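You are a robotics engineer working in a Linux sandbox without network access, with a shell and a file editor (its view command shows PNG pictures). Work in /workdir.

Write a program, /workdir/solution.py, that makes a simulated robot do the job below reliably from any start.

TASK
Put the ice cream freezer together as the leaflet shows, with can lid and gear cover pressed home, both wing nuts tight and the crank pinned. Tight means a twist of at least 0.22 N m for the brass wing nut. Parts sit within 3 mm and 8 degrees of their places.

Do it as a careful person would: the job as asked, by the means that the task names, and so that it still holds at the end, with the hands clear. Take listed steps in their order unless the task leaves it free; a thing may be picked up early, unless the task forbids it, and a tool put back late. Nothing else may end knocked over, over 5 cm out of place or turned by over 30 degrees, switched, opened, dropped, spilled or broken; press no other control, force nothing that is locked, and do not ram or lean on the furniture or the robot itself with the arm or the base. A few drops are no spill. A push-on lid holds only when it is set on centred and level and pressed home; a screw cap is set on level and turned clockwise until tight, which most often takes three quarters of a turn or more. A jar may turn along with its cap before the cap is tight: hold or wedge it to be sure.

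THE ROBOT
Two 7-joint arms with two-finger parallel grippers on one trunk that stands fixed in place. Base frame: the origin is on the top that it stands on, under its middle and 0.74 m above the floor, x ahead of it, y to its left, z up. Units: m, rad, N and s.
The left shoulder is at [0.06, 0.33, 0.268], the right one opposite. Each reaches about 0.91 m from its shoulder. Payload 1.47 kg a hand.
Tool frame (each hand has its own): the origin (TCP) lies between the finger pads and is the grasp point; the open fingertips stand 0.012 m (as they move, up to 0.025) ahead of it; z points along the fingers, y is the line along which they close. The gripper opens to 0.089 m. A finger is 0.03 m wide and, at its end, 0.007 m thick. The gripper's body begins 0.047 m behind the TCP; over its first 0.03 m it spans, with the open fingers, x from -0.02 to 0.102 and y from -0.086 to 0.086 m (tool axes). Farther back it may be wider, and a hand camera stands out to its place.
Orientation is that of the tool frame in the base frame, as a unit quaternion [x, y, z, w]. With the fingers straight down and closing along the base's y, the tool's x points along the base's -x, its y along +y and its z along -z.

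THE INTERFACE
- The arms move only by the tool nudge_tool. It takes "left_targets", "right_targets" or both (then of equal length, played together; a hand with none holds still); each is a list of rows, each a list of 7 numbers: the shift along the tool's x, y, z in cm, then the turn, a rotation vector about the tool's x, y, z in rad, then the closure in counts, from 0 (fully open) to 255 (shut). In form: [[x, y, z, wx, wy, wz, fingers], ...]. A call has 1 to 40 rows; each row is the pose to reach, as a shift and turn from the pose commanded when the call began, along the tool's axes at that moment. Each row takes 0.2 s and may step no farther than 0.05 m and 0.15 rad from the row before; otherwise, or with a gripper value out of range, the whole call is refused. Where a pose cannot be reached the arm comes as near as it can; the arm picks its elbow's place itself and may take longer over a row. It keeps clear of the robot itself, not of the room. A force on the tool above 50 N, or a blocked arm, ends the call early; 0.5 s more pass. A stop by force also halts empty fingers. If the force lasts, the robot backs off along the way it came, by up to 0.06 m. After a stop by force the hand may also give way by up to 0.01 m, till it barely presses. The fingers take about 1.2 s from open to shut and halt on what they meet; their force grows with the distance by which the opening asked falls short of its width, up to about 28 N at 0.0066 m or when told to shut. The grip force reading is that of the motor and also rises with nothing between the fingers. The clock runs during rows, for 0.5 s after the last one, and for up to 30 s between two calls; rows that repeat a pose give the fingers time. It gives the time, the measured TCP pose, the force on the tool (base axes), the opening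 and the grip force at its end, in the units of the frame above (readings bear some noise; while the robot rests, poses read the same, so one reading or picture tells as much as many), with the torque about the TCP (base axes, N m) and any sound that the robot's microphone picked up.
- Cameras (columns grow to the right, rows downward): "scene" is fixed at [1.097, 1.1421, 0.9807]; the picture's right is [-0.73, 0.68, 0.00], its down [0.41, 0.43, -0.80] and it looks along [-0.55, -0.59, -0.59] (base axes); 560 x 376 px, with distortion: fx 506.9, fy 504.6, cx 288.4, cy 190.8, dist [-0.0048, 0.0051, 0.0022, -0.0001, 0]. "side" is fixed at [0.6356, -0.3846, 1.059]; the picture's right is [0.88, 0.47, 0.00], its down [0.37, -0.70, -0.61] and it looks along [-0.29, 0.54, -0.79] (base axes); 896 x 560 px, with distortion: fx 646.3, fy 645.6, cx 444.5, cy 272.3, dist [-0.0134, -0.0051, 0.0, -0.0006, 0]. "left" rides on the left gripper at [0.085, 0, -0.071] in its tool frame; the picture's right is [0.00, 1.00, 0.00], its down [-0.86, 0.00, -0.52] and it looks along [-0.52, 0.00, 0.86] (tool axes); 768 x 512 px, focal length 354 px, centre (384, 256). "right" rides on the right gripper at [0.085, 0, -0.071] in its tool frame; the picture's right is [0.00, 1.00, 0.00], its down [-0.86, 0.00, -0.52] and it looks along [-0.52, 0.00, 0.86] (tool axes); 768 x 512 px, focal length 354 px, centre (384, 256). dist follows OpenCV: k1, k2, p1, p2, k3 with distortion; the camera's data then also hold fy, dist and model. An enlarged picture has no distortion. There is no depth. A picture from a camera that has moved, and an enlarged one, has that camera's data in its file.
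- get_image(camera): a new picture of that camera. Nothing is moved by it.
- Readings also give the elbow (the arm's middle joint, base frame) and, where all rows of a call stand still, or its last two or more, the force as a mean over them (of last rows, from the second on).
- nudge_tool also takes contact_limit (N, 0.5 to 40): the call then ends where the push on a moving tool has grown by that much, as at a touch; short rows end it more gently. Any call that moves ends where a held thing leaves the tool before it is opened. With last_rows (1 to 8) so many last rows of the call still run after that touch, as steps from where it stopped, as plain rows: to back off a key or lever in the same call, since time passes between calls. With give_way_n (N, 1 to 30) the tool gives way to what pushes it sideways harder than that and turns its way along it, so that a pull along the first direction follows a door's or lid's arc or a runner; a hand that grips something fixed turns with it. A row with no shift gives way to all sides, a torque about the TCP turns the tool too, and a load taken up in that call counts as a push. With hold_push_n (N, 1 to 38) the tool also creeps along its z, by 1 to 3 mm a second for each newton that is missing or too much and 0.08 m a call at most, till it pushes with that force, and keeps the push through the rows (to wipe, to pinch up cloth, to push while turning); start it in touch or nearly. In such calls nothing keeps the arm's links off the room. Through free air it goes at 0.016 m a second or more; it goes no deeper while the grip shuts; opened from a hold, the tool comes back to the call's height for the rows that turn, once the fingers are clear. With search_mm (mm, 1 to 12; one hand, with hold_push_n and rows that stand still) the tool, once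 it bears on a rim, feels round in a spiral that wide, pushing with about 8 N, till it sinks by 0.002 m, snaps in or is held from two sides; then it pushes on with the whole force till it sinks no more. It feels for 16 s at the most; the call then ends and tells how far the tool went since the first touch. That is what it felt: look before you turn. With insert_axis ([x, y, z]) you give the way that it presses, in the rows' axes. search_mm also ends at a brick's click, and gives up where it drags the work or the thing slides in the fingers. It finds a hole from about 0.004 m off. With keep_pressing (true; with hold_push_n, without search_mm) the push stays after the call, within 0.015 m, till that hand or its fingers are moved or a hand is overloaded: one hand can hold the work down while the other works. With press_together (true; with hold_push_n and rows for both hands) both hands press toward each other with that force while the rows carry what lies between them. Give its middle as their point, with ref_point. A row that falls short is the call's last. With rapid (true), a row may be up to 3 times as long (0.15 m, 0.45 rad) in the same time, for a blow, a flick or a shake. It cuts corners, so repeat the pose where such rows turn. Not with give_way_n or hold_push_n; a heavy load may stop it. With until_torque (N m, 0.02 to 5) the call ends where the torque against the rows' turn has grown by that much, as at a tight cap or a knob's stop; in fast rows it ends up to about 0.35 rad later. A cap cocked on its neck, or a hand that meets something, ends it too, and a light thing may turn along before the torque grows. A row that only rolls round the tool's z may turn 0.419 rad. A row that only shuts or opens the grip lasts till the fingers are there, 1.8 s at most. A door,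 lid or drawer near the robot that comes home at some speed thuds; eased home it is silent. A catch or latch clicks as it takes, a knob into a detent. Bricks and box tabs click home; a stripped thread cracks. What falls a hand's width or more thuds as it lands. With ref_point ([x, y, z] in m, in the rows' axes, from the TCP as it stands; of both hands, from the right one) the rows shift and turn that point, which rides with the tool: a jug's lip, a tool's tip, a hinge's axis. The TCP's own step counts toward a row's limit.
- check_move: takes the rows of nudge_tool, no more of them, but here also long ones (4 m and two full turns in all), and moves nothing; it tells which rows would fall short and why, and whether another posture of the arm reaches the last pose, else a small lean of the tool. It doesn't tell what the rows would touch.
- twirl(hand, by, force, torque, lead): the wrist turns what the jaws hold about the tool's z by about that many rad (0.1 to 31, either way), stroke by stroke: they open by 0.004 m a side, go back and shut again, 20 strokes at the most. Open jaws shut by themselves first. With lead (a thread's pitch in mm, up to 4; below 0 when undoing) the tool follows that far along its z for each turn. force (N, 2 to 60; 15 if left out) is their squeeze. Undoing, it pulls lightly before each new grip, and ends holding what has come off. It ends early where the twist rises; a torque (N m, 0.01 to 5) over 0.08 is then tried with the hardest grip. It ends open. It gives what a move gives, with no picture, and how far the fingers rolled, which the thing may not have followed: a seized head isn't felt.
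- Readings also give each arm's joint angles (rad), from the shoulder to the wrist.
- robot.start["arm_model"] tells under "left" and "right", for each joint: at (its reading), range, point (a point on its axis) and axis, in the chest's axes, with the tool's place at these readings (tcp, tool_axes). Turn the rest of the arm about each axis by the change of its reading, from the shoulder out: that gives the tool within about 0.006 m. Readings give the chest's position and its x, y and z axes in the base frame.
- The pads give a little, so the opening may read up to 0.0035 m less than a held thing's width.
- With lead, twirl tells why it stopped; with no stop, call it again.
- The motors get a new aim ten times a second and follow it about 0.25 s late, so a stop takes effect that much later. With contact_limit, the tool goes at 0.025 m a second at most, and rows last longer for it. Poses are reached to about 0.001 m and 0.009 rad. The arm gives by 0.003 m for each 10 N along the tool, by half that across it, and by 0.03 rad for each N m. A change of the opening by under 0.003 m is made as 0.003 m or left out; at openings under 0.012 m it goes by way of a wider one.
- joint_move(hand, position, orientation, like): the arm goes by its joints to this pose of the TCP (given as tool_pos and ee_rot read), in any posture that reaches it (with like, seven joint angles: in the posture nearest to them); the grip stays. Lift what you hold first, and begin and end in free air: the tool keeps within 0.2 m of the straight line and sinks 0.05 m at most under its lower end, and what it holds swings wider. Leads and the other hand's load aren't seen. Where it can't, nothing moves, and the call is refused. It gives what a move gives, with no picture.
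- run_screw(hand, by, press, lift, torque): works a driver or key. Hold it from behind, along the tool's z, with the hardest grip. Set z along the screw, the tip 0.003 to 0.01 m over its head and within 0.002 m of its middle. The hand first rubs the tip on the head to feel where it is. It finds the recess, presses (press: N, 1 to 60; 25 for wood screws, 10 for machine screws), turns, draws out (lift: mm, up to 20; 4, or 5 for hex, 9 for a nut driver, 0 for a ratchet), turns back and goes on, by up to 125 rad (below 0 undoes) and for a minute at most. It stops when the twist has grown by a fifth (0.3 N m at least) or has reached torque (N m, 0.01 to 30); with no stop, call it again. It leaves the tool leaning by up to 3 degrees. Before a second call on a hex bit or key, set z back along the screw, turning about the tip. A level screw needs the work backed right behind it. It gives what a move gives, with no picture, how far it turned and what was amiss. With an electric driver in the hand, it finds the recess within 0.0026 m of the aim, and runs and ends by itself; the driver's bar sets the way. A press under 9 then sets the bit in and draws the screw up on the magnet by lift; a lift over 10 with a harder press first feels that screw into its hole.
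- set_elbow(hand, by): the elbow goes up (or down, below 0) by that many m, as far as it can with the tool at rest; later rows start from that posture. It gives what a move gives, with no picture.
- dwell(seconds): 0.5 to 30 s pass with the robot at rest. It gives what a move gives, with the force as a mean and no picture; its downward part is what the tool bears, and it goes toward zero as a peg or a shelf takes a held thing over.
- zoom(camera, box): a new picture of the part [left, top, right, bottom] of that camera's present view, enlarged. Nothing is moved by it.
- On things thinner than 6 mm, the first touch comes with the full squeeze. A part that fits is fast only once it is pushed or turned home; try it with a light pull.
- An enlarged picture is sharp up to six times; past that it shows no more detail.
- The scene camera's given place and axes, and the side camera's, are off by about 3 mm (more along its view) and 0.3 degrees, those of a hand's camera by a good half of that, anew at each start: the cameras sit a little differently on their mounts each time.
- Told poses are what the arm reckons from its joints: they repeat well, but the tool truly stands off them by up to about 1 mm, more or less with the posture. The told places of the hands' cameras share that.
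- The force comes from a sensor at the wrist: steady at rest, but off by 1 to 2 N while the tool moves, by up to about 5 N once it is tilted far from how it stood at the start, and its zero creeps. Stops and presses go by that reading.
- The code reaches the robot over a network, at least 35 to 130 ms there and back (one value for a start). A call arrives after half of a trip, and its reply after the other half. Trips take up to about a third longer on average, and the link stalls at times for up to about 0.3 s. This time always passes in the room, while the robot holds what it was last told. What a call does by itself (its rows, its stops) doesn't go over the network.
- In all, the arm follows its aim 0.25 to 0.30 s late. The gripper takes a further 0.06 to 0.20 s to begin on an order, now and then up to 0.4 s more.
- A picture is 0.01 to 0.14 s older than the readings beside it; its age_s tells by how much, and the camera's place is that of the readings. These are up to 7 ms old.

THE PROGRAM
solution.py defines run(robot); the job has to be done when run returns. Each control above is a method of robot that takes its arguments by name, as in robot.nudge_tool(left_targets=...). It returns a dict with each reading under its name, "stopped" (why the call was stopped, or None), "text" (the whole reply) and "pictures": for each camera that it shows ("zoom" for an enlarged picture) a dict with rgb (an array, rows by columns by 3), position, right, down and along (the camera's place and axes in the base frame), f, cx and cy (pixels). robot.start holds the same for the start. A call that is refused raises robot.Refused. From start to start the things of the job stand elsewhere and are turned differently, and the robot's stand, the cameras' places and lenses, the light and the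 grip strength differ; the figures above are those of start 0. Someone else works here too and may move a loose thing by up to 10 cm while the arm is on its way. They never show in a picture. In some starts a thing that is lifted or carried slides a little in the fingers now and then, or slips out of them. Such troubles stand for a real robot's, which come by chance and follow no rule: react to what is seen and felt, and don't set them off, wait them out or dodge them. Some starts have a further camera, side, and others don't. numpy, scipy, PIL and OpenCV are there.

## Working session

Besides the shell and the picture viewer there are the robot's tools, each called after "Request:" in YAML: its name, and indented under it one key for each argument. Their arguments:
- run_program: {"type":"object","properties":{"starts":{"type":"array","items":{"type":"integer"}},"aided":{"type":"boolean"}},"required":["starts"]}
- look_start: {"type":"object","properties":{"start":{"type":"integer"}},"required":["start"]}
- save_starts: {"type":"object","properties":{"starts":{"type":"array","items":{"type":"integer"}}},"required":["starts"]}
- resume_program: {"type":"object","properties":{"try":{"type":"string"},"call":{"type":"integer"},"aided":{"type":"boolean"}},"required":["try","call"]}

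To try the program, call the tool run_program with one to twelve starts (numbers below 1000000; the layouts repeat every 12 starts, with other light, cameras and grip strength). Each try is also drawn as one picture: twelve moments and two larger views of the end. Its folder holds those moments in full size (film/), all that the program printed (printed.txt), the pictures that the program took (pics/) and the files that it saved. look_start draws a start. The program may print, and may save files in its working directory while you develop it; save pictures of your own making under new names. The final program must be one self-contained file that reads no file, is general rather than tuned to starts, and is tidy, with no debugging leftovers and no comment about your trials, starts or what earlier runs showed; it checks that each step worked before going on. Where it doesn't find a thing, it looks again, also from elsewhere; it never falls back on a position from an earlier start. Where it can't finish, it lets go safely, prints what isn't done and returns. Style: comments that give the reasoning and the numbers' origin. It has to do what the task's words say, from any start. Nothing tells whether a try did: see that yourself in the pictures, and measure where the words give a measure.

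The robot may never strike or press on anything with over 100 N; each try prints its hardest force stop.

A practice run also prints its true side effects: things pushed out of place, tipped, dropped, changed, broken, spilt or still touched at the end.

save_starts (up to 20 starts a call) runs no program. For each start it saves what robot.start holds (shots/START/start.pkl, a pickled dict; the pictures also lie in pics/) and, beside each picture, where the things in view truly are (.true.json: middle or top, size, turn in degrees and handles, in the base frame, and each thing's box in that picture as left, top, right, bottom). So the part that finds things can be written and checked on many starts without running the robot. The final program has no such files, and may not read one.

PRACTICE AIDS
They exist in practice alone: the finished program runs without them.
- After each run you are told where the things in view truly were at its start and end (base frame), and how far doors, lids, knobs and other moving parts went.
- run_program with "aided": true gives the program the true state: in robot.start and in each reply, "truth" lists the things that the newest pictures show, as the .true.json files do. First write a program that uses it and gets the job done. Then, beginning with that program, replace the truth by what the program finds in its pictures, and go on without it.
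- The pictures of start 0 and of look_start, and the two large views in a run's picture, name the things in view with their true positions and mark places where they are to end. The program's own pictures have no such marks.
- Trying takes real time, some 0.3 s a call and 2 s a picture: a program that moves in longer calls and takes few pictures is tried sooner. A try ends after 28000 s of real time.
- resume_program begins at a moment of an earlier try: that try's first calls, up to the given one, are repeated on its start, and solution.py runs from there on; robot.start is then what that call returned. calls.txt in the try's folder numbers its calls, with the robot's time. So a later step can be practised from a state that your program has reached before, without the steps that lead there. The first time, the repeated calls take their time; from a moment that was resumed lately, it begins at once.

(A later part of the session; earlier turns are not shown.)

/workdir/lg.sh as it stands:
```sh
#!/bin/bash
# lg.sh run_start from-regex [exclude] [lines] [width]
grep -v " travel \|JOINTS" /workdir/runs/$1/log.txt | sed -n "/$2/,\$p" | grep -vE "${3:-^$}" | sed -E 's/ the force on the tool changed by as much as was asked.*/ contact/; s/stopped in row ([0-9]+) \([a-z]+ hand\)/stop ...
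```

```bash
cd /workdir && cat src/j_fit.py
```

```text
    # -- fitting -----------------------------------------------------------

    def line_up(self, arm, visit):
        """Bring the held part before its seat and measure both.

        Returns the seat, the way out of it and how far the dasher's shaft leans off that way.
        """
        part = PARTS[arm.held]
        relative = inv(self.places[part.base]) @ visit.tool @ inv(visit.grip.pose)
        arm.travel(visit.posture)
        self.check_hold(arm)
        views = self.sight(arm, part.base, part.marks, [apply(self.places['dasher'], SHAFT_END)] if part.threaded else [])
        base, lean = self.places[part.base], np.zeros(3)
        seat = base @ relative
        if part.threaded:
            self.places['dasher'], _ = self.measure(arm, 'dasher', self.places['dasher'], views,
                                                    (.0007, .0007, .0005, .012, .012, .02), pivot=0 * EZ)
            lean = (apply(self.places['dasher'], SHAFT_END.mean(0)) - seat[:3, 3]) * (1, 1, 0)
        return seat, base[:3, :3] @ unit(part.way_in), lean

    def insert(self, arm, seat, way, lean):
        """Move the held part into its seat until it touches; returns how far it is short of it."""
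        part = PARTS[arm.held]
        entry = part.entry

        def tool(short):
            # Once the shaft is 5 mm in the hole, the part draws it to the middle.
            return move(*way * short + lean * np.interp(entry - short, (.005, .012), (1, 0))) @ seat @ inv(arm.hold)

        def left():
            return way @ ((arm.pose @ arm.hold)[:3, 3] - seat[:3, 3])

        stopped = arm.glide(tool(entry + .012), step=.005, spin=.06, contact_limit=10)['stopped']
        self.check_hold(arm)
        if stopped:
            return left()
        arm.glide(tool(entry + .004), step=.003, spin=.02)
        shorts = [entry + .004]
        while shorts[-1] > -.006:           # slowly wherever it may touch
            shorts.append(shorts[-1] - (.004 if .022 < shorts[-1] < entry - .018 else .0012))

        rows, felt = [tool(short) for short in shorts], False
        for _ in range(12):
            before = left()
            arm.play(rows, contact_limit=5)
            stuck = left() > before - .0003
            if stuck and not felt and left() > part.slack:      # it may be further in than it seems
                self.check_hold(arm)
            if left() < part.slack or (stuck and felt):
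                break
            if stuck:                       # it stands on a rim, so the hand feels round for the hole
                felt = True
                arm.play([arm.aim] * 3, hold_push_n=7, search_mm=3, insert_axis=(-way @ arm.aim[:3, :3]).tolist())
            # A chamfer has pushed the hand aside; going on from there follows it.
            rows = line([arm.aim, move(*-way * (left() + .004)) @ arm.aim], .0012, 1)
        return left()

    def press(self, arm, snaps):
        """Press a lid or cover home; returns whether it holds. Push fits take up to 35 N."""
        arm.play([arm.aim] * 15, hold_push_n=38)
        if self.snaps == snaps:             # the arm gives 0.3 mm a newton, so this adds some 7 N
            arm.play([arm.aim @ move(z=.002 * k / 4) for k in (1, 2, 3, 4, 4, 4)])
        arm.glide(arm.aim @ move(z=-.001))
        if self.snaps > snaps:
            return True
        # Unheard, it is tried with a pull that is less than the 5 N that may undo it.
        down = arm.pose
        arm.glide(down, step=.002)
        arm.glide(move(z=.004) @ down, step=.0005, contact_limit=3.5)
        holds = arm.force[2] < -3
        arm.glide(down, step=.001)
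        return holds

    def stroke(self, arm, axis, sweep, step):
        """Turn the gripped nut clockwise by sweep about the upright through axis; returns whether it gets tight."""
        start, zero, done, easing = arm.aim, arm.read('ft_torque')[2], 0.0, 0

        def turned(T, angle):
            return displaced(T, np.r_[0, 0, 0, -angle * EZ], axis)

        # Rows may turn 0.419 rad if they only roll round the tool's z, and else 0.15 rad.
        step = step if start[2, 2] < -.9999 else min(step, .13)
        while done < sweep - .05:
            before = arm.aim
            if easing:
                # On its seat the twist grows by some 1.2 N m a rad. Small steps keep the tub from turning along.
                twist = arm.play([turned(before, .035)] * 3)[f'{arm.side}_ft_torque'][2] - zero
                if twist > TIGHT:
                    return True
                easing -= twist < .1
            else:
                angles = np.linspace(done, sweep, int((sweep - done) / step) + 2)[1:]
                if not arm.play([turned(before, a - done) for a in angles], hold_push_n=3, until_torque=.1)['stopped']:
                    return False
                easing = 8
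            done += max((heading(before[:3, 0]) - heading(arm.aim[:3, 0]) + 1) % (2 * math.pi) - 1, .02)
        return False

    def screw(self, arm, name):
        """Turn a nut down its stud until it is tight, by half turns that begin as the hand stands now."""
        shape, grip = SHAPES[name], PARTS[name].grips[0]
        posture, yaw, offset = arm.joints, heading(arm.aim[:3, 0]), np.zeros(3)
        gripped = bool(arm.held)
        if gripped:
            self.places[name], arm.held = arm.pose @ arm.hold, None
        for _ in range(24):                 # it has 8 mm to go, at 0.7 mm a stroke
            nut, skip = self.places[name], 0.0
            axis = nut[:3, 3] + offset
            if not gripped:
                # The fingers close between the wings if these are within 25 degrees of straight.
                skip = (yaw - heading(nut[:3, 0]) + .42) % math.pi - .42
                skip = skip if skip > .42 else 0.0
                tool, goal = move(*axis) @ turn(EZ * yaw) @ grip.pose, posture
                for angle in np.linspace(0, skip, 8):
                    goal = arm.chain.solve(tool @ turn(EZ * angle), goal[None], 8)[0][0]
                arm.swing(arm.joints, goal)
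                arm.jaws(0)
            before, short = arm.pose, self.off_seat(name, nut)[0]
            tight = self.stroke(arm, axis, math.pi - skip, .35 if short > .0025 else .12)
            if tight and short > .004:      # crossed on the thread: half a turn back frees it
                arm.glide(*(between(arm.aim, before, share) for share in (.5, 1)))
                tight = False
            pull = arm.force
            self.places[name] = displaced(nut, np.r_[0, 0, -.0005, rotvec(arm.pose @ inv(before)) * EZ], nut[:3, 3])
            arm.jaws(WINGS_CLEAR)
            # A sideways pull at the stroke's end tells that the true axis lies that way, by some 0.1 mm a newton.
            offset, gripped = np.clip(offset + (pull - arm.force) * (1, 1, 0) * .0001, -.0015, .0015), False
            view = self.snap(arm, apply(self.places[name], shape.corners))
            nut, quality = self.measure(arm, name, self.places[name], [view], (.0005, .0005, .0012, .005, .005, .25))
            if quality < .3:
                raise Lost(name)
            self.places[name] = nut
            if tight:
                arm.glide(arm.aim @ move(z=-BACK))
                return
        raise Trouble(f'the {name} does not get tight')

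    def rejoin(self, name):
        """Go on with a nut that is on its stud."""
        grip, planner = PARTS[name].grips[0], Planner(self, name)
        visit = best(planner.seat(arm, grip) for arm in self.arms)
        if visit is None:
            raise Trouble(f'no hand can reach the {name}')
        arm = visit.arm
        self.park(arm.other)
        arm.jaws(WINGS_CLEAR)
        arm.travel(visit.posture)
        self.locate(arm, name)
        arm.glide(move(*self.places[name][:3, 3]) @ turn(EZ * heading(visit.tool[:3, 0])) @ grip.pose, step=.004, contact_limit=6)
        self.screw(arm, name)

    def mount(self, arm):
        """Fit the held part and let go of it; returns False if it has to be taken anew for that."""
        name, part = arm.held, PARTS[arm.held]
        for _ in range(3):
            visit = arm.grip.final and Planner(self, name).seat(arm, self.as_held(arm))
            if not visit:
                return False
            self.failures.append((arm, visit.tool))         # until it has worked
            seat, way, lean = self.line_up(arm, visit)
            snaps = self.snaps
            short = self.insert(arm, seat, way, lean)
            if short < part.slack and (name not in PRESSED or self.press(arm, snaps)):
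                self.failures.pop()
                if name in NUTS:
                    self.screw(arm, name)
                else:
                    self.release(arm, .006)
                return True
            print(f'the {name} does not go home; trying again')
            arm.glide(move(*way * (norm(part.way_in) - short)) @ arm.aim, step=.004)
        return False

    def plan(self, name):
        """How to take a part and where to, if need be with the waiting arm's shoulder turned out of the way."""
        for swing in (0, -70, 90):
            self.choose_rests(swing * DEG)
            way = Planner(self, name).plan()
            if way:
                return way[1:]
        raise Trouble(f'no hand can take the {name} to its place')

    def advance(self, name):
        """Bring a part on by one hop; returns whether it is fitted now."""
        for other in [other for other in self.lost if other == name or other in self.assembly]:
            self.find(other)
        arm, stop = next((arm for arm in self.arms if arm.held), None), None
        if arm is None:
            short, beside, askew = self.off_seat(name, self.places[name])
            if name in NUTS and short < PARTS[name].slack and beside < .003 and askew < 8 * DEG:
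                self.rejoin(name)
                return self.seated(name)
            if name not in PRESSED and self.seated(name):
                return True
            take, stop = self.plan(name)
            arm = take.arm
            self.park(arm.other)
            self.fetch(name, take)
            self.lift(arm)
        self.park(arm.other)
        if stop is not None or not self.mount(arm):
            self.lay(arm, stop)
            return False
        self.locate(arm, name)
        return self.seated(name)

    def install(self, name):
        patience = 24
        while patience > 0:
            patience -= 1
            try:
                if self.advance(name):
                    self.assembly.append(name)
                    return
            except Trouble as trouble:
                patience -= 8 * isinstance(trouble, Gone)       # a fourth search of the table would show no more
                self.recover(trouble)
        raise Trouble(f'the {name} cannot be fitted')

    def stand_clear(self):
        """Put down what is in a hand, and bring both arms to rest."""
        for arm in self.arms:
            try:
                if arm.held:
                    self.lay(arm)
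                self.park(arm)
            except Trouble as trouble:
                print(trouble)


def run(robot):
    job = Job(robot)
    try:
        job.survey()
        for name in ORDER:
            job.install(name)
        print('the freezer is put together')
    except Trouble as trouble:
        print(f'{trouble}; not fitted:', ', '.join(name for name in ORDER if name not in job.assembly))
    job.stand_clear()
```

```bash
cd /workdir && cat src/d_arm.py src/e_hand.py
```

```text
# ---------------------------------------------------------------------------
# The robot's own body
# ---------------------------------------------------------------------------

OPEN = 0.0888                       # the fingers' widest opening
SHOULDER_GAP = .004                 # how near the shoulder may come to a thing: what their places may be off by
# The hand camera's pose in the tool frame, as the robot's description gives it.
MOUNT = move(.085, 0, -.071) @ turn(-EY * 31.13 * DEG) @ turn(EZ * 90 * DEG)

# The links as chains of balls, sized from pictures of the arm: link, first and
# last middle, radius (mm) and count. They hold for the right arm with all joints
# at zero, from the middle of its foot; the left arm is its mirror image.
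LINKS = [(0, (0, 0, 25), (0, 0, 25), 68, 1), (0, (0, 0, 70), (0, 0, 220), 49, 6),
         (1, (0, 0, 267), (0, 30, 267), 52, 2),
         (2, (0, 75, 264), (0, 75, 360), 49, 4), (2, (0, 97, 262), (0, 97, 360), 47, 4),
         (2, (0, 45, 380), (0, 0, 385), 50, 2), (2, (0, 0, 430), (0, 0, 430), 46, 1),
         (3, (0, 0, 470), (25, 30, 550), 47, 3), (3, (52, 30, 560), (52, 30, 560), 47, 1),
         (4, (52, -60, 560), (-25, -50, 600), 47, 3), (4, (-25, -40, 630), (-25, 0, 740), 47, 3),
         (5, (-25, 0, 770), (-25, 35, 903), 44, 4),
         (6, (-25, -15, 903), (-101, 0, 898), 46, 3), (6, (-101, 0, 940), (-70, 0, 935), 42, 2)]

# The trunk: a mast that leans back from a plate on a round foot (x, y, z, radius).
TRUNK = np.array([(0, 0, 15, 52), *((x, 0, 80, 42) for x in (-90, -45, 0, 45)),
                  *((-25 - .233 * h, 0, 100 + h, 28) for h in range(30, 900, 35))]) * MM


def fingertip(width):
    """How far the fingertips stand ahead of the TCP: they swing on links 0.055 m long."""
    return math.sqrt(.055 ** 2 - (width / 2 - .0089) ** 2) - .030


def hand_balls(width):
    """The hand as balls (x, y, z, radius) in the tool frame."""
    half, tip = width / 2 / MM, fingertip(width) / MM
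    side = [(x, half + 3.5, tip - z, 3.5) for x in (-12.5, -4, 4, 12.5) for z in (3.5, 11, 19, 27, 35)]
    side += [(0, half + 6, tip - z, 7.5) for z in (19, 29, 39)]
    side += [(0, half + 11, tip - 48, 10), (0, half + 22, tip - 59, 11), (0, 44 + .76 * half, -44 - .55 * half, 10)]
    side += [(x, y, -55, 10) for x in (-15, 15) for y in (14, 43)]
    side += [(0, 28, -74, 28), (0, 22, -105, 33), (0, 16, -135, 39), (-52, 13, -88, 8), (-52, 13, -110, 8)]
    middle = [(94, 0, -80, 21), (70, 0, -98, 11), (50, 0, -112, 11), (0, 0, -170, 42)]
    return np.array(side + [(x, -y, z, r) for x, y, z, r in side] + middle) * MM


@functools.cache
def hand_shape(width):
    """What of the hand may hide things from its camera, a little oversized."""
    half, tip = width / 2 / MM, fingertip(width) / MM
    side = [box(-16, 16, half - .5, half + 8.5, tip - 42, tip), box(-10, 10, half, half + 14, tip - 45, tip - 11),
            put(prism([(half, tip - 36), (half + 17, tip - 38), (58 + .76 * half, -40 - .55 * half), (8, -60)],
                      -16, 16)[..., [2, 0, 1]])]
    return Shape(*(('hand', put(faces, by=a)) for faces in side for a in (0, 180)),
                 ('hand', box(-27, 27, -55, 55, -100, -44)))


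class FingerLines:
    """The four straight pieces of each open finger's outline, for checking the camera's mount."""

    def __init__(self):
        lines = np.array([((-14.05, 44.4, -26), (-14.05, 44.4, 6)), ((-12, 44.4, 10.05), (12, 44.4, 10.05)),
                          ((15, 47, 10.3), (15, 50.5, 10.3)), ((15, 52.15, -6), (15, 52.15, 8))]) * MM
        self.ends = np.concatenate([lines, lines * (1, -1, 1)])
        self.sides = np.tile([EX, -EX], (len(self.ends), 1, 1))
        self.sharp = np.ones(len(self.ends), bool)
        self.faces = np.zeros((0, 3, 3))
        self.middle, self.radius = MOUNT[:3, 3], 0


class Chain:
    """One arm's kinematics, for many postures at once."""

    def __init__(self, start, side):
        model = start['arm_model'][side]
        chest = move(*start['chest position'])
        chest[:3, :3] = np.array(start['chest axes']).T
        points, axes = apply(chest, model['point']), unit(np.array(model['axis']) @ chest[:3, :3].T)
        tool = move(*apply(chest, model['tcp']))
        tool[:3, :3] = Rotation.from_matrix(chest[:3, :3] @ np.array(model['tool_axes']).T).as_matrix()
        for i, angle in enumerate(model['at']):         # turn every joint back to zero
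            back = displaced(np.eye(4), np.r_[0, 0, 0, -angle * axes[i]], points[i])
            points[i + 1:], axes[i + 1:] = apply(back, points[i + 1:]), axes[i + 1:] @ back[:3, :3].T
            tool = back @ tool
        self.points, self.axes, self.tool = points, axes, tool
        self.low, self.high = np.array(model['range']).T
        self.cross = np.cross(np.eye(3), axes[:, None])
        self.mirror = np.sign(axes[0, 2])
        self.foot = points[0] * (1, 1, 0)
        balls = [(k, np.add(a, share * np.subtract(b, a)) * (1, self.mirror, 1) * MM + self.foot, r * MM)
                 for k, a, b, r, n in LINKS for share in np.linspace(0, 1, n)]
        self.link, self.middles, self.radii = (np.array(x) for x in zip(*balls))

    def frames(self, Q):
        """How each of the eight links is moved from the zero posture."""
        step = np.tile(np.eye(4), (len(Q), 7, 1, 1))
        step[..., :3, :3] += (np.sin(Q)[..., None, None] * self.cross
                              + (1 - np.cos(Q))[..., None, None] * (self.cross @ self.cross))
        step[..., :3, 3] = self.points - (step[..., :3, :3] @ self.points[..., None])[..., 0]
        out = np.tile(np.eye(4), (len(Q), 8, 1, 1))
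        for i in range(7):
            out[:, i + 1] = out[:, i] @ step[:, i]
        return out

    def pose(self, q):
        return self.frames(q[None])[0, 7] @ self.tool

    def balls(self, Q):
        """The middles of the links' balls, and the tool's poses."""
        F = self.frames(Q)
        links = F[:, self.link]
        return np.einsum('nkij,kj->nki', links[..., :3, :3], self.middles) + links[..., :3, 3], F[:, 7] @ self.tool

    def solve(self, T, Q, rounds):
        """Postures near Q that reach T, by the least joint motion as the robot does it, and which ones do."""
        for k in range(rounds + 1):
            F = self.frames(Q)
            tool = F[:, 7] @ self.tool
            spin = Rotation.from_matrix(T[:3, :3] @ tool[:, :3, :3].transpose(0, 2, 1)).as_rotvec()
            miss = np.c_[T[:3, 3] - tool[:, :3, 3], .2 * spin]
            size = norm(miss)
            if k == rounds or size.max() < 5e-5:
                return Q, size < 3e-4
            axes = np.einsum('nkij,kj->nki', F[:, :7, :3, :3], self.axes)
            points = np.einsum('nkij,kj->nki', F[:, :7, :3, :3], self.points) + F[:, :7, :3, 3]
            J = np.concatenate([np.cross(axes, tool[:, None, :3, 3] - points), .2 * axes], 2)
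            damping = (1e-5 + .002 * size + .05 * size ** 2)[:, None, None] * np.eye(6)
            step = (J @ np.linalg.solve(J.transpose(0, 2, 1) @ J + damping, miss[..., None]))[..., 0]
            step *= np.minimum(1, .5 / (np.abs(step).max(1, keepdims=True) + 1e-9))
            Q = np.clip(Q + step, self.low + .06, self.high - .06)

    def seeds(self, T):
        """Elbow-up postures that point roughly at T, with the shoulder and wrist turned in several ways."""
        toward = self.mirror * heading(T[:3, 3] - .2 * T[:3, 2] - self.foot)
        Q = np.array([(toward + swing, lean, -twist * swing, 1.8, roll, bend, 0)
                      for swing in (-1.5, -1.1, -.7, -.35, 0, .35, .7, 1.1, 1.5)
                      for lean, twist, roll, bend in ((-.25, .8, 0, 1.5), (.5, 1.3, 0, 1.5), (-.25, .8, 1.3, 1.3),
                                                      (-.25, .8, -1.3, 1.3), (-.25, .8, 0, 0))])
        Q = np.clip(Q, self.low + .1, self.high - .1)
        have = (self.frames(Q)[:, 7] @ self.tool)[:, :3, :3].transpose(0, 2, 1) @ T[:3, :3]
        roll = np.arctan2(have[:, 1, 0] - have[:, 0, 1], have[:, 0, 0] + have[:, 1, 1])
        Q[:, 6] = roll * np.sign(self.axes[6] @ self.tool[:3, 2])
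        other = Q[np.abs(Q[:, 6]) > 2.2]
        other[:, 6] -= 2 * math.pi * np.sign(other[:, 6])
        return np.clip(np.concatenate([Q, other]), self.low + .1, self.high - .1)


class Room:
    """What one arm has to keep clear of: things, the wall, the trunk and the other arm in a given posture."""

    def __init__(self, arm, things, other_joints):
        self.chain, self.wall = arm.chain, arm.job.wall
        self.tree = cKDTree(np.concatenate([apply(T, shape.cloud()[0]) for shape, T in things] + [[-9 * EZ]]),
                            balanced_tree=False)
        other = arm.other.chain
        middles, tool = other.balls(other_joints[None])
        far = hand_balls(OPEN)
        far = far[far[:, 3] > .007]
        self.bodies = np.r_[TRUNK, np.c_[middles[0], other.radii], np.c_[apply(tool[0], far[:, :3]), far[:, 3] + .015]]
        self.hand = far
        # The shoulder's bulge cannot dodge a thing, so the first joint cannot pass the angles at which it meets one.
        angles, bulge = np.arange(self.chain.low[0], self.chain.high[0], .04), self.chain.link == 2
        middles = self.chain.balls(np.outer(angles, np.eye(7)[0]))[0][:, bulge]
        self.barred = angles[self._near(middles, self.chain.radii[bulge]).min(1) < SHOULDER_GAP]

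    def holding(self, width, shape=None, hold=None):
        """The same room for the hand at an opening, and with a shape at the pose hold in it."""
        room = copy.copy(self)
        room.hand = hand_balls(width)
        if shape is not None:
            points = shape.cloud()[0]
            points = points[np.unique(np.round(points / (shape.radius / 7)), axis=0, return_index=True)[1]]
            room.hand = np.r_[room.hand, np.c_[apply(hold, points), np.zeros(len(points))]]
        return room

    @staticmethod
    def height(balls, tool):
        """How high the lowest of the balls is over the table, with the tool at a pose."""
        return (apply(tool, balls[:, :3])[:, 2] - balls[:, 3]).min()

    def _near(self, middles, radii):
        return self.tree.query(middles, distance_upper_bound=radii.max() + .04)[0] - radii

    def hand_gap(self, tools, table=0.0):
        """The least distance from the hand and its load to the things and to the height table."""
        tools, radii = np.asarray(tools), self.hand[:, 3]
        middles = self.hand[:, :3] @ tools[:, :3, :3].transpose(0, 2, 1) + tools[:, None, :3, 3]
        gaps = np.minimum(self._near(middles, radii), middles[..., 2] - radii - table)
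        return np.minimum(gaps.min(1), .04)

    def arm_gap(self, Q, margin=0.0):
        """The least spare distance of the links from everything, and of the hand from the robot, less a margin."""
        chain = self.chain
        middles, tools = chain.balls(Q)
        link, radii = chain.link, chain.radii
        hand = self.hand[:, :3] @ tools[:, :3, :3].transpose(0, 2, 1) + tools[:, None, :3, 3]

        def apart(a, ra, b, rb):
            square = (a ** 2).sum(-1)[..., None] + (b ** 2).sum(-1)[..., None, :] - 2 * a @ np.swapaxes(b, -1, -2)
            return (np.sqrt(np.maximum(square, 0)) - ra[:, None] - rb).min((1, 2))

        moving, outer, inner = link >= 2, link >= 5, link <= 2
        # The shoulder link's shape is known best, so it needs the least allowance, and no margin.
        allowance = np.where(link[moving] == 2, SHOULDER_GAP - margin, .012)
        gaps = [(self._near(middles[:, moving], radii[moving]) - allowance).min(1),
                (middles[:, outer, 2] - radii[outer]).min(1) - .02,
                apart(middles[:, moving], radii[moving], self.bodies[:, :3], self.bodies[:, 3]) - .025,
                apart(hand, self.hand[:, 3], self.bodies[:, :3], self.bodies[:, 3]) - .028,
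                apart(middles[:, outer], radii[outer], middles[:, inner], radii[inner]) - .015,
                apart(hand, self.hand[:, 3], middles[:, link <= 4], radii[link <= 4]) - .012]
        # The railing behind the table is 0.39 m high, and its posts are higher.
        beyond = np.concatenate([middles[:, moving], hand], 1)
        size = np.r_[radii[moving], self.hand[:, 3]]
        for normal, offset in self.wall:
            gaps.append((beyond @ normal - offset - size + np.clip(beyond[..., 2] - size - .41, 0, .06)).min(1))
        return np.minimum(np.min(gaps, 0) - margin, .04)

    def postures(self, poses, now, start=None):
        """The best posture from which the tool can go straight through poses: (cost, first, last) or None."""
        chain = self.chain
        # Stretched out, the arm holds the point 0.25 m behind the TCP 0.72 m from its shoulder.
        if any(norm(apply(T, -.25 * EZ) - chain.points[1]) > .72 for T in poses):
            return None
        Q = np.r_[chain.seeds(poses[0]), now[None]] if start is None else start[None]
        Q, good = chain.solve(poses[0], Q, 25)
        if (np.abs(now[0] - self.barred) > .04).all():
            good &= ((Q[:, :1] - self.barred) * (now[0] - self.barred) > 0).all(1)
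        Q = Q[good]
        Q = Q[np.unique(np.round(Q / .12).astype(int), axis=0, return_index=True)[1]]
        first, cost = Q, np.zeros(len(Q))
        for T in poses[:1] + line(poses, .05, .4):
            if not len(Q):
                return None
            before = Q
            Q, good = chain.solve(T, Q, 6)
            gap = self.arm_gap(Q)
            spare = np.minimum(Q - chain.low, chain.high - Q).min(1)
            good &= (gap > 0) & (spare > .09) & (Q[:, 3] > .3) & (np.abs(Q - before).max(1) < .6)
            # Dear are a tight fit, a joint near its end, a stretched elbow and an elbow far to the side.
            here = (3 * np.clip(1 - gap / .03, 0, 1) ** 2 + 4 * np.clip(1 - spare / .45, 0, 1) ** 2
                    + 4 * np.clip(.8 - Q[:, 3], 0, 1) + 2 * np.abs(np.sin(Q[:, 1]) * Q[:, 2]) + .15 * np.abs(Q[:, 4]))
            Q, first, cost = Q[good], first[good], np.maximum(cost, here)[good]
        if not len(Q):
            return None
        # With the upper arm upright the robot cannot tell the first joint's share from the third's.
        cost = cost + .25 * np.abs(first - now).max(1) + .15 * np.abs(first - now).sum(1) + (np.abs(first[:, 1]) < .05)
        k = cost.argmin()
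        return cost[k], first[k], Q[k]

    def route(self, a, b):
        """Postures from a to b with free straight ways between them (two growing trees), or None."""
        chain, rng = self.chain, np.random.default_rng(0)
        ends = np.array([a, b])
        arm_ends, hand_ends = self.arm_gap(ends, .004), self.hand_gap(chain.balls(ends)[1])

        def free(p, q):
            """The share of the way from p to q that is free."""
            share = np.linspace(0, 1, int(np.abs(q - p) @ (.7, .7, .5, .5, .3, .3, .2) / .02) + 2)
            Q = p + share[:, None] * (q - p)
            # Close to its ends a way need not be freer than they are.
            off = norm(Q[:, None] - ends)
            bad = ((self.arm_gap(Q, .004) < np.minimum(0, (arm_ends - .001 + .02 * off).min(1)))
                   | (self.hand_gap(chain.balls(Q)[1]) < np.minimum(.025, (hand_ends - .002 + .04 * off).min(1))))
            return share[max(bad.argmax() - 2, 0)] if bad.any() else 1

        if free(a, b) == 1:
            return [a, b]
        trees = [[[a]], [[b]]]
        for tree in trees:                  # going straight up first is most often the way out
            for _ in range(4):
                last = tree[-1][-1]
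                Q, good = chain.solve(move(z=.06) @ chain.pose(last), last[None], 10)
                if good[0] and free(last, Q[0]) == 1:
                    tree.append(tree[-1] + [Q[0]])

        def grow(tree, goal):
            branch = min(tree, key=lambda way: norm(way[-1] - goal))
            share = free(branch[-1], goal)
            if share > 0:
                tree.append(branch + [branch[-1] + share * (goal - branch[-1])])
            return share

        pairs = sorted(((p, q) for p in trees[0] for q in trees[1]), key=lambda pair: len(pair[0]) + len(pair[1]))
        way = next((p + q[::-1] for p, q in pairs if free(p[-1], q[-1]) == 1), None)
        for k in range(0 if way else 500):
            goal = trees[0][rng.integers(len(trees[0]))][-1], trees[1][rng.integers(len(trees[1]))][-1]
            goal = goal[0] + rng.random(7) * (goal[1] - goal[0]) + rng.normal(size=7) * (.15 + k / 800)
            goal = np.clip(goal, chain.low + .1, chain.high - .1)
            if grow(trees[k % 2], goal) > 0 and grow(trees[1 - k % 2], trees[k % 2][-1][-1]) == 1:
                way = trees[0][-1] + trees[1][-1][-2::-1]
                break
        if way is None:
            return None
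        short = [0]
        while short[-1] < len(way) - 1:
            short.append(next(k for k in range(len(way) - 1, short[-1], -1)
                              if k == short[-1] + 1 or free(way[short[-1]], way[k]) == 1))
        return [way[k] for k in short]


# ---------------------------------------------------------------------------
# Moving and looking
# ---------------------------------------------------------------------------

def counts(width):
    """The closure for an opening, from the gripper's own readings."""
    return float(np.interp(width, (0, .0187, .030, .0439, .0668, OPEN), (255, 201, 169, 128, 64, 0)))


class Arm:
    """One arm with its hand and camera."""

    def __init__(self, job, side):
        self.job, self.side = job, side
        self.chain = Chain(job.robot.start, side)
        self.other = None
        self.aim = self.pose                # the pose last commanded: rows count from it
        self.closure = counts(self.width)
        self.mount = MOUNT
        self.held = None                    # name of the part in the hand
        self.hold = None                    # its pose in the tool frame
        self.grip = None                    # the grip by which it was taken
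        self.source = None                  # where it was taken from
        self.rest = self.joints             # the posture in which it waits for the other arm

    def read(self, name):
        return np.array(self.job.state[f'{self.side}_{name}'])

    @property
    def pose(self):
        T = move(*self.read('tool_pos'))
        T[:3, :3] = Rotation.from_quat(self.read('ee_rot')).as_matrix()
        return T

    @property
    def joints(self):
        return self.read('joint angles')

    @property
    def width(self):
        return min(max(float(self.read('width')), 0), OPEN)

    @property
    def force(self):
        return self.read('wrist_force')

    def room(self, without=(), parked=False):
        """The room for the hand as it is; parked counts on the other arm being parked."""
        things = [(SHAPES[name], T) for name, T in self.job.places.items() if name not in (*without, self.held)]
        room = Room(self, things, self.other.rest if parked else self.other.joints)
        return room.holding(self.width, SHAPES.get(self.held), self.hold)

    def _settle(self, aim):
        """Note what is commanded now: aim, unless the tool has ended clearly elsewhere."""
        off = inv(aim) @ self.pose
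        # The arm gives by 0.3 mm for each N, and by 0.03 rad for each N m.
        near = (norm(off[:3, 3]) < .0025 + .00035 * norm(self.force)
                and norm(rotvec(off)) < .025 + .035 * norm(self.read('ft_torque')))
        self.aim = aim if near else self.pose

    def _check_load(self):
        if self.held and self.width < self.grip.width - .0045:
            name, self.held = self.held, None
            self.job.places[name] = self.pose @ self.hold
            raise Lost(name)

    def play(self, poses, **options):
        """Go through poses, one row each; returns the reply."""
        for first in range(0, len(poses), 40):
            steps = [inv(self.aim) @ T for T in poses[first:first + 40]]
            rows = [[*map(float, T[:3, 3] * 100), *map(float, rotvec(T)), self.closure] for T in steps]
            reply = self.job.call('nudge_tool', **{f'{self.side}_targets': rows}, **options)
            if reply['stopped'] or 'hold_push_n' in options:
                self.aim = self.pose
                break
            self._settle(poses[first:first + 40][-1])
        self._check_load()
        return reply

    def glide(self, *goals, step=.03, spin=.12, **options):
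        """Go straight through the goals, in rows of at most step (m) and spin (rad)."""
        return self.play(line([self.aim, *goals], min(step, .015) if self.held else step, spin), **options)

    def jaws(self, width):
        self.closure = counts(width)
        if self.play([self.aim])['stopped']:    # as when a part settles between the pads
            self.play([self.aim])

    def travel(self, goal):
        """Bring the arm to the posture goal through free air."""
        for attempt in range(8):
            # The robot may settle on a neighbouring posture; asking a third time would not change that.
            if attempt > 1 and norm(self.pose[:3, 3] - self.chain.pose(goal)[:3, 3]) < .005:
                return
            way = self.room().route(self.joints, goal)
            if way is None:
                raise Trouble(f'the {self.side} arm finds no free way')
            if all((self._carry if self.held else self.swing)(a, b) for a, b in zip(way, way[1:])):
                return
        raise Trouble(f'the {self.side} arm does not get where it should')

    def swing(self, a, b):
        """One straight way in joint space, in pieces that the robot takes as they are."""
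        T = self.chain.pose(b)
        path = self.chain.balls(np.linspace(a, b, 9))[1][:, :3, 3]
        bow = norm(path - np.linspace(path[0], path[-1], 9)).max()
        if bow > .1 or path[:, 2].min() < path[[0, -1], 2].min() - .025:
            return self.swing(a, (a + b) / 2) and self.swing((a + b) / 2, b)
        reply = self.job.call('joint_move', hand=self.side, position=T[:3, 3].tolist(), like=b.tolist(),
                              orientation=Rotation.from_matrix(T[:3, :3]).as_quat().tolist())
        self._settle(T)
        self._check_load()
        if reply['stopped']:
            raise Trouble(f'the {self.side} arm was stopped on its way: {reply["stopped"]}')
        return np.abs(self.joints - b).max() < .15

    def _carry(self, a, b):
        """The same way with a load: slowly, by rows. These let the elbow drift, so it is set right now and then."""
        tools = self.chain.balls(np.linspace(a, b, 21))[1]
        pace = max(max(norm(B[:3, 3] - A[:3, 3]) / .018, norm(rotvec(inv(A) @ B)) / .08) for A, B in zip(tools, tools[1:]))
        way = np.linspace(a, b, int(max(20 * pace, np.abs(b - a).max() / .1)) + 2)[1:]
        rows, posture, off = [], self.joints, 0
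        for k, planned in enumerate(way, 1):
            rows.append(self.chain.pose(planned))
            posture = self.chain.solve(rows[-1], posture[None], 6)[0][0]
            if k == len(way) or np.abs(posture - planned - off).max() > .15:
                if self.play(rows)['stopped']:
                    raise Trouble(f'the {self.side} arm was stopped on its way')
                if np.abs(self.joints - planned).max() > .05 and not self.swing(self.joints, planned):
                    if np.abs(self.joints - planned).max() > .35 or self.room().arm_gap(self.joints[None])[0] < .01:
                        return False
                rows, posture, off = [], self.joints, self.joints - planned
        return True

    def picture(self, points=None, rim=.006):
        """A view from the hand camera; given points, one enlarged to show them and a rim round them."""
        if points is None:
            picture = self.job.call('get_image', camera=self.side)['pictures'][self.side]
        else:
            lens = self.job.robot.start['pictures'][self.side]
            size = np.array(lens['rgb'].shape[1::-1])
            p = apply(inv(self.pose @ self.mount), np.atleast_2d(points))
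            depth = np.maximum(p[:, 2:], .03)
            pixels, extra = lens['f'] * p[:, :2] / depth + (lens['cx'], lens['cy']), lens['f'] * rim / depth
            low, high = np.clip((pixels - extra).min(0), 0, size), np.clip((pixels + extra).max(0), 0, size)
            half = size / 2 * np.clip(((high - low) / size).max(), 1 / 6, 1)
            if half[0] > .45 * size[0]:
                return self.picture()
            middle = np.clip((low + high) / 2, half, size - half)
            window = [int(round(x)) for x in (*(middle - half), *(middle + half))]
            picture = self.job.call('zoom', camera=self.side, box=window)['pictures']['zoom']
        return self.view(self.pose, picture)

    def view(self, tool, picture=None):
        """The camera's view with the tool at a pose; without a picture it only tells what would be seen."""
        view = View(picture or self.job.robot.start['pictures'][self.side], tool @ self.mount)
        view.blockers = [(hand_shape(round(self.width, 3)), tool)]
        view.robot = np.r_[TRUNK, self.other.body(), self.body()[:len(self.chain.link)][self.chain.link < 5]]
        return view

    def body(self):
        """The arm and its hand as balls."""
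        hand = hand_balls(self.width)
        return np.r_[np.c_[self.chain.balls(self.joints[None])[0][0], self.chain.radii],
                     np.c_[apply(self.pose, hand[:, :3]), hand[:, 3]]]

    def things(self, tool, without):
        """The shapes and poses of all things but one, with the tool at a pose."""
        places = {**self.job.places, **({self.held: tool @ self.hold} if self.held else {})}
        return [(SHAPES[name], T) for name, T in places.items() if name != without]

    def calibrate(self):
        """Find how the camera truly sits on the hand from the outline of the open fingers."""
        fingers = FingerLines()
        views = [self.picture(apply(self.pose, lines.reshape(-1, 3))) for lines in (fingers.ends[:4], fingers.ends[4:])]
        for view in views:
            view.place(self.mount)
            view.blockers, view.robot = [], view.robot[:0]
        # The mount is off by some 1 mm across the view, 2 mm along it and 2 mrad.
        T, quality = fit(fingers, np.eye(4), views, (.0012, .0012, .0025, .002, .002, .002), axes=MOUNT[:3, :3])
        if quality.mean() > .5:
            self.mount = inv(T) @ self.mount
        return quality.mean() > .5
```

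```bash
cd /workdir && cat src/b_shapes.py; ./lg.sh 034_start57 "nut 1" "^$" 90 200
```

```text
# ---------------------------------------------------------------------------
# The parts. All sizes are in mm and were measured in close-up pictures.
# ---------------------------------------------------------------------------

def ring(inner, outer, z0, z1, sides=40):
    return lathe([(inner, z0), (outer, z0), (outer, z1), (inner, z1)], sides)


def along_y(faces, z=0):
    return put(faces, z=z, about=EX, by=-90)


def around(count, *pieces):
    """The pieces repeated evenly round z."""
    return [(colour, put(faces, by=360 * k / count)) for k in range(count) for colour, faces in pieces]


ROOT2 = math.sqrt(2)                # a lathe with four sides makes a square from its half diagonal
WING = put(prism([(8, 2.3), (17.9, 7.2), (23.9, 17.1), (21, 24), (14.2, 23), (8, 10.5)], -1.9, 1.9), about=EX, by=90)

# Upright parts have their origin in the middle of their foot. Tub and frame have x along
# the studs and y toward the crank; the crank has its origin in the middle of its hub.
PAD = box(-13.8, 13.8, 80.2, 95.6, 190, 200)
SHAPES = {
    'tub': Shape(('wood', lathe([(0, 0), (82.2, 0), (95, 190), (84.3, 190), (73.6, 13), (0, 13)], 16)), ('steel', PAD),
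                 *around(2, ('steel', box(86.1, 117.8, -13.7, 13.7, 191, 200)),
                         ('steel', put(lathe([(0, 200), (3.85, 200), (3.85, 217.3), (3.05, 219.4), (0, 219.4)], 20), 106))),
                 spacing=4 * MM),
    'can': Shape(('steel', lathe([(0, 0), (48.1, 0), (48.1, 155), (44.7, 155), (44.7, 3), (0, 3)], 48)), spacing=4 * MM),
    'dasher': Shape(('steel', lathe([(0, 0), (2.8, 0), (4.3, 2.4), (4.3, 203.6), (2.8, 206), (0, 206)], 16)),
                    *around(4, ('wood', box(33.4, 43, -1.7, 1.7, 15.3, 131.4)),
                            *(('steel', box(3, 34, -1.2, 1.2, z - 5.3, z + 5.3)) for z in (24.6, 72.8, 121.1)))),
    'lid': Shape(('steel', lathe([(5, 0), (52.2, 0), (52.2, 12), (14, 12), (14, 28), (5, 28)], 48))),
    'frame': Shape(('green', lathe([(5, 0), (30.1, 0), (30.1, 32), (27, 32), (27, 9.7), (5, 9.7)])),
                   ('green', along_y(rod(10.9, 28, 100), 20.3)), ('green', box(-12, 12, 27.5, 100, 0, 9.7)),
                   ('steel', along_y(lathe([(0, 100), (6 * ROOT2, 100), (6 * ROOT2, 132.4), (4 * ROOT2, 136.2), (0, 136.2)], 4), 20.3)),
                   ('dark', put(rod(3.15, 14.25, 26.35, 16), y=126.6)),
                   *around(2, ('green', box(27.5, 119, -12.9, 12.9, 0, 9.7)), ('dark', put(rod(4.6, -.05, 9.75, 20), 106)))),
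    'nut': Shape(('brass', ring(4.9, 9.05, 0, 11.1, 24)), *around(2, ('brass', WING)), spacing=2 * MM),
    'gear': Shape(('brass', lathe([(4.8, 0), (22.6, 0), (22.6, 6), (10, 6), (10, 26), (4.8, 26)], 32))),
    'cover': Shape(('green', lathe([(0, 0), (26, 0), (26, 6), (30.1, 6), (30.1, 13.8), (8.3, 17.6), (8.3, 33.2),
                                    (6.6, 35), (0, 35)]))),
    'crank': Shape(('green', along_y(ring(6.3 * ROOT2, 11.75 * ROOT2, -8.85, 8.85, 4))),
                   ('green', box(-6.3, 6.3, -.85, 5.75, -87.9, -11.4)),
                   ('red', along_y(lathe([(0, 6), (6.8, 6), (9.85, 14.6), (11.7, 51), (9.7, 68.2), (0, 68.2)], 24), -80.2))),
    'pin': Shape(('steel', rod(2.5, 0, 22.7, 16)), ('red', rod(6.1, 22.7, 39.7)), spacing=2 * MM),
    'block': Shape(('wood', box(-22, 22, -22, 22, 0, 28))),
    'leaflet': Shape(('steel', put(prism([(0, 0), (-140, 265), (-193, 0)], -210, 210), about=EX, by=90)), spacing=8 * MM),
}
SHAPES['nut 1'] = SHAPES['nut 2'] = SHAPES['nut']
 detect nut 1 13 [array([530., 5., 9.]), array([530., 5., 9.])] 2.6s
 detect nut 2 13 [array([472., -67., 9.]), array([467., -54., 12.])] 2.1s
 detect pin 13 [array([668., 445., 20.]), array([-104., -547., 6.])] 1.3s
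 detect block 13 [array([743., 345., 14.])] 0.6s
TUBMOVE [0. 0. 0.] 0 deg 2.2s
 detect can 15 [array([239., 233., 78.])] 1.0s
 detect leaflet 15 [array([-125., 476., 133.]), array([364., 655., 133.])] 1.1s
 detect frame 15 [array([585., 352., 16.])] 0.7s
 detect lid 15 [array([220., 44., 14.])] 0.6s
 detect dasher 15 [array([339., -78., 32.]), array([379., -33., 32.])] 1.2s
 detect crank 15 [array([688., 285., 12.])] 3.1s
 detect cover 15 [array([632., 587., 18.])] 1.5s
 detect gear 15 [array([758., 517., 13.])] 1.6s
 detect nut 1 15 [array([530., 5., 9.]), array([530., 5., 9.])] 2.7s
 detect nut 2 15 [array([472., -67., 9.]), array([467., -54., 12.])] 2.3s
 detect pin 15 [array([668., 445., 20.]), array([66., -255., 6.])] 1.5s
 detect block 15 [array([743., 345., 14.])] 0.6s
SURVEY lost [] t=39
#### INSTALL can
PLAN can cost 2.1 left grip 1 stop False 3.6s
27 t=62.5 jaws l [293.3 611.3 396.8] F [0.1 -0.5 0.] Mz -0.04 w=25.2 
PRINT the left arm was stopped on its way: stopped (left hand): the arm was blocked (upper arm on something outside); the commanded pose is now the measured one; trying again
PLAN can cost 1.6 left grip 1 stop False 3.6s
29 t=69.7 jaws l [309.4 236.1 250.3] F [0.1 0.2 0.8] Mz 0.01 w=25.2 
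PRINT the left arm was stopped on its way: stopped (left hand): the arm was blocked (upper arm on something outside); the commanded pose is now the measured one; trying again
PLAN can cost 1.8 left grip 1 stop False 3.5s
31 t=75.2 jaws l [302.7 235.6 243.2] F [0.1 -0.2 0.2] Mz 0.01 w=25.2 the left upper arm leant on something, up to 10 N
PRINT the left arm was stopped on its way: stopped (left hand): the arm was blocked (upper arm on something outside); the commanded pose is now the measured one; trying again
PLAN can cost 2.1 left grip 1 stop False 3.5s
33 t=80.6 jaws l [300.9 235.3 240.7] F [0.1 0.2 0.2] Mz 0.01 w=25.2 the left upper arm leant on something, up to 13 N
PRINT the left arm was stopped on its way: stopped (left hand): the arm was blocked (upper arm on something outside); the commanded pose is now the measured one; trying again
PLAN can cost 2.2 right grip 1 stop False 3.2s
36 t=90.2 jaws r [458.9 -558.6 457.] F [0.2 -0.3 0.4] Mz 0. w=26.1 
 fit#3 locate can n=1 q=[0.93] d= [-0.91 0.13 -0.74] r= [-0.33 0.01 0.]
41 t=96.9 fetch r [277.9 208. 191.7] F [0.1 -0.6 0.9] Mz -0.01 w=26.1 
 fit#4 locate can n=1 q=[0.88] d= [-0.07 -0.25 -0.43] r= [0.07 -0.06 -0.]
44 t=101.4 fetch r [277.2 210.4 156.] F [-0.2 -0.3 0.4] Mz 0. w=26.1 cl6 
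45 t=102.8 jaws r [277. 210.4 156.8] F [-0.4 -0.8 0.6] Mz 0.03 w=5.2 
46 t=104.4 lift r [276.6 210. 196.7] F [-0.1 -0.1 -2.8] Mz -0.01 w=5.2 
 fit#5 rate can n=1 q=[0.89] d= [-0.17 -0.58 0.08] r= [0.4 0.02 -0.43]
 fit#6 rate can n=1 q=[0.87] d= [-0.38 -0.56 0.09] r= [0.4 0.03 -0.17]
 fit#7 rate can n=1 q=[0.95] d= [-0.07 -0.07 -0.11] r= [0.12 0.01 0.12]
 fit#8 rate can n=1 q=[0.95] d= [-0.06 -0.08 -0.1] r= [0.12 0. 0.09]
54 t=121.2 sight r [435.3 97.8 385.5] F [-0.3 -0.2 -2.8] Mz -0.01 w=5.2 
57 t=123.9 sight r [395.1 58. 386.1] F [0.1 -0.3 -2.7] Mz -0.01 w=5.2 
60 t=127.7 sight r [435.4 136.8 386.1] F [-0.1 -0.2 -2.7] Mz 0. w=5.2 
 fit#9 sight tub n=2 q=[0.67 0.45] d= [-0.06 0.79 -0.32] r= [-0.02 0. 0.29]
61 t=129.1 insert r [435.7 137.5 372.6] F [-0.1 -0.2 -2.6] Mz -0.01 w=5.2 cl10 
 fit#10 rate can n=1 q=[0.94] d= [0.02 -0.01 -0.02] r= [0.01 0.01 0.01]
 fit#11 rate can n=1 q=[0.92] d= [0.05 -0.02 -0.02] r= [0.02 0.02 -0.01]
63 t=130.6 insert r [435.6 138.2 365.6] F [-0.1 -0.3 -2.8] Mz -0.02 w=5.2 
64 t=139.2 insert r [434.7 137.6 261.9] F [-0.2 -0.3 -2.6] Mz -0.01 w=5.2 cl5 
65 t=147.3 insert r [434.5 137.5 180.9] F [0.1 0.3 -1.7] Mz 0. w=5.2 cl5 stop37: contact
SHORT can 0.2769 lean [0. 0. 0.]
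66 t=148.5 jaws r [434.5 137.5 181.] F [0. -0.2 0.2] Mz 0. w=11.9 
67 t=150.3 release r [434.9 137.4 201.1] F [0.2 -0.2 0.] Mz -0.01 w=11.9 
68 t=151.3 release r [434.6 137.1 249.9] F [-0.2 -0.2 -0.3] Mz 0. w=11.9 
 fit#12 locate can n=1 q=[0.83] d= [0.18 -0.44 0.05] r= [-0.12 -0.16 -0.]
RESULT can in tub [0.5 -0.2 24.3] [0.3 -0. -60.] t=152 wall 342 cpu 61 mem 276
#### INSTALL dasher
PLAN dasher cost 5.6 left grip 5 stop [288. 11. 32.] 6.4s
73 t=164.2 jaws l [502.1 488.9 430.3] F [0.2 -0.4 0.] Mz 0. w=79.5 
 fit#13 locate dasher n=1 q=[0.71] d= [-1.01 1.47 -0.82] r= [-0.01 0.34 -0.29]
78 t=169.2 fetch l [331.3 -84.2 91.6] F [0.5 0.2 0.3] Mz 0.02 w=79.5 
 fit#14 locate dasher n=1 q=[0.64] d= [0.04 -0.23 -0.76] r= [0.06 -0.05 -0.02]
81 t=173.2 fetch l [341.9 -73.8 59.8] F [0.4 0.3 0.2] Mz 0. w=79.2 cl6 
82 t=175.1 jaws l [341.4 -74.1 60.3] F [0.4 0.1 0.4] Mz 0.02 w=63.2 
83 t=176.6 lift l [341. -73.2 100.2] F [0.3 0. -1.3] Mz 0. w=63.2 
 fit#15 rate dasher n=1 q=[0.63] d= [0.07 -0.43 -0.24] r= [-0.01 -0.03 0.]
 fit#16 rate dasher n=1 q=[0.6] d= [0.12 -0.4 -0.29] r= [-0.05 0.04 0.02]
 fit#17 rate dasher n=1 q=[0.6] d= [-0.14 -0. -0.03] r= [-0. 0.03 0.02]
 fit#18 rate dasher n=1 q=[0.56] d= [-0.01 0.02 -0.11] r= [-0.01 0.01 0.03]
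88 t=184.1 lay l [337.2 -74.6 66.9] F [0.4 -0.2 -1.2] Mz 0.01 w=63.2 cl8 
89 t=186.7 lay l [337.1 -74.7 60.5] F [0.3 -0.1 0.7] Mz 0.01 w=63.2 cl3 stop10: contact
90 t=187.9 jaws l [337.1 -74.7 60.5] F [0.3 -0.3 0.2] Mz 0.02 w=79.2 
91 t=189.6 release l [341.4 -82. 78.6] F [0.3 -0.3 0.] Mz 0.01 w=79.2 
92 t=190.6 release l [351.3 -99.6 123.4] F [0.1 0.3 0.2] Mz 0. w=79.2 
 fit#19 locate dasher n=1 q=[0.63] d= [-0.27 -0.01 -0.53] r= [0.04 0.02 -0.42]
PLAN dasher cost 2.9 right grip 2 stop False 3.6s
98 t=200.7 jaws r [459.3 -559.6 455.9] F [0.4 0.1 0.1] Mz -0.02 w=28.7 
 fit#20 locate dasher n=1 q=[0.66] d= [-0.33 -0.4 -0.4] r= [-0.07 -0.17 -0.16]
103 t=207.7 fetch r [391.2 -172.7 71.4] F [0.3 -0.2 0.2] Mz 0.02 w=28.7 
 fit#21 locate dasher n=1 q=[0.71] d= [-0.4 0.03 -0.34] r= [-0.15 0.06 0.09]
106 t=211.4 fetch r [381.1 -155.4 42.6] F [0.2 -0.2 0.3] Mz 0.01 w=28.7 cl6 
107 t=212.8 jaws r [381.1 -155.5 42.6] F [0.2 0.1 0.2] Mz 0.01 w=8.7 
108 t=214.4 lift r [381.9 -155.7 82.7] F [0.3 -0.1 -1.5] Mz 0.02 w=8.7 
 fit#22 rate dasher n=1 q=[0.59] d= [0.25 -0.23 -0.16] r= [0.12 0.1 0.2]
 fit#23 rate dasher n=1 q=[0.6] d= [0.29 -0.23 -0.25] r= [0.13 0.16 0.21]
110 t=220.1 upend r [337.6 -77.6 229.9] F [0.6 -0.2 -1.4] Mz -0.05 w=8.7 
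 fit#24 rate dasher n=1 q=[0.7] d= [0. -0.16 -0.02] r= [0.05 0.03 -0.22]
```

```bash
cd /workdir && ls runs/034_start57 runs/034_start57/film | head -50; sed -n '/INSTALL can/,/^36 /p' runs/034_start57/log.txt | cut -c1-260; sed -n 25,36p runs/034_start57/calls.txt | cut -c1-400
```

```text
runs/034_start57:
calls.txt
ck_0026_can.pkl
ck_0028_can.pkl
ck_0030_can.pkl
ck_0032_can.pkl
ck_0034_can.pkl
ck_0070_dasher.pkl
ck_0094_dasher.pkl
ck_0144_lid.pkl
ck_0189_frame.pkl
ck_0227_nut1.pkl
ck_0232_nut1.pkl
ck_0253_nut1.pkl
ck_0267_nut1.pkl
ck_0275_nut1.pkl
ck_0287_nut1.pkl
ck_0301_nut1.pkl
ck_survey.pkl
f001.pkl
f001_fingers.jpg
f002.pkl
f002_fingers.jpg
f003.pkl
f003_can.jpg
f004.pkl
f004_can.jpg
f005.pkl
f005_can.jpg
f006.pkl
f006_can.jpg
f007.pkl
f007_can.jpg
f008.pkl
f008_can.jpg
f009.pkl
f009_tub.jpg
f010.pkl
f010_can.jpg
f011.pkl
f011_can.jpg
f012.pkl
f012_can.jpg
f013.pkl
f013_dasher.jpg
f014.pkl
f014_dasher.jpg
f015.pkl
f015_dasher.jpg
f016.pkl
#### INSTALL can
PLAN can cost 2.1 left grip 1 stop False 3.6s
27 t=62.5 jaws l [293.3 611.3 396.8] F [ 0.1 -0.5  0. ] M [ 0.06  0.01 -0.04] w=25.2  
28 t=65.2 travel l [309.4 235.9 250.4] F [0.  0.1 0.4] M [-0.03 -0.01  0.01] w=25.2  the left upper arm leant on something, up to 59 N | stopped (left hand): the arm was blocked (upper arm on something outside); the commanded pose is now the measured one
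   JOINTS [ 0.375 -0.695  0.04   2.564 -0.051  1.323  1.593] asked [ 0.491 -0.807  0.011  2.701  0.007  1.251  1.555]
PRINT the left arm was stopped on its way: stopped (left hand): the arm was blocked (upper arm on something outside); the commanded pose is now the measured one; trying again
PLAN can cost 1.6 left grip 1 stop False 3.6s
29 t=69.7 jaws l [309.4 236.1 250.3] F [0.1 0.2 0.8] M [-0.04  0.    0.01] w=25.2  
30 t=70.8 travel l [302.7 235.6 243.2] F [ 0.  -0.2  0.1] M [ 0.02 -0.01  0.01] w=25.2  the left upper arm leant on something, up to 18 N | stopped (left hand): the arm was blocked (upper arm on something outside); the commanded pose is now the measured one
   JOINTS [ 0.367 -0.726  0.042  2.602 -0.03   1.307  1.691] asked [ 0.4   -0.829  0.01   2.711  0.005  1.262  1.987]
PRINT the left arm was stopped on its way: stopped (left hand): the arm was blocked (upper arm on something outside); the commanded pose is now the measured one; trying again
PLAN can cost 1.8 left grip 1 stop False 3.5s
31 t=75.2 jaws l [302.7 235.6 243.2] F [ 0.1 -0.2  0.2] M [0.03 0.   0.01] w=25.2  the left upper arm leant on something, up to 10 N
32 t=76.2 travel l [300.9 235.4 240.7] F [0.  0.2 0.2] M [-0.04 -0.02  0.01] w=25.2  the left upper arm leant on something, up to 42 N | stopped (left hand): the arm was blocked (upper arm on something outside); the commanded pose is now the measured one
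   JOINTS [ 0.374 -0.724  0.038  2.608 -0.03   1.307  1.667] asked [ 0.586 -0.831  0.009  2.712  0.006  1.263  1.125]
PRINT the left arm was stopped on its way: stopped (left hand): the arm was blocked (upper arm on something outside); the commanded pose is now the measured one; trying again
PLAN can cost 2.1 left grip 1 stop False 3.5s
33 t=80.6 jaws l [300.9 235.3 240.7] F [0.1 0.2 0.2] M [-0.03  0.01  0.01] w=25.2  the left upper arm leant on something, up to 13 N
34 t=81.6 travel l [299.3 235.8 238.5] F [-0.5 -0.3 -0.1] M [ 0.07 -0.07 -0.01] w=25.2  the left upper arm leant on something, up to 52 N | stopped (left hand): the arm was blocked (upper arm on something outside); the commanded pose is now the measured one
   JOINTS [ 0.367 -0.726  0.044  2.613 -0.024  1.307  1.696] asked [ 0.327 -0.894  0.005  2.741  0.002  1.297  2.435]
PRINT the left arm was stopped on its way: stopped (left hand): the arm was blocked (upper arm on something outside); the commanded pose is now the measured one; trying again
PLAN can cost 2.2 right grip 1 stop False 3.2s
35 t=87.6 travel l [502.3 488.9 430.5] F [ 0.  -0.1  0.1] M [ 0.01 -0.01  0.  ] w=25.2  
36 t=90.2 jaws r [ 458.9 -558.6  457. ] F [ 0.2 -0.3  0.4] M [0.03 0.04 0.  ] w=26.1  
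25 38.6 s joint_move
26 38.7 s get_image
27 62.5 s nudge_tool
28 65.2 s joint_move
29 69.7 s nudge_tool
30 70.8 s joint_move
31 75.2 s nudge_tool
32 76.2 s joint_move
33 80.6 s nudge_tool
34 81.6 s joint_move
35 87.6 s joint_move
36 90.2 s nudge_tool
```

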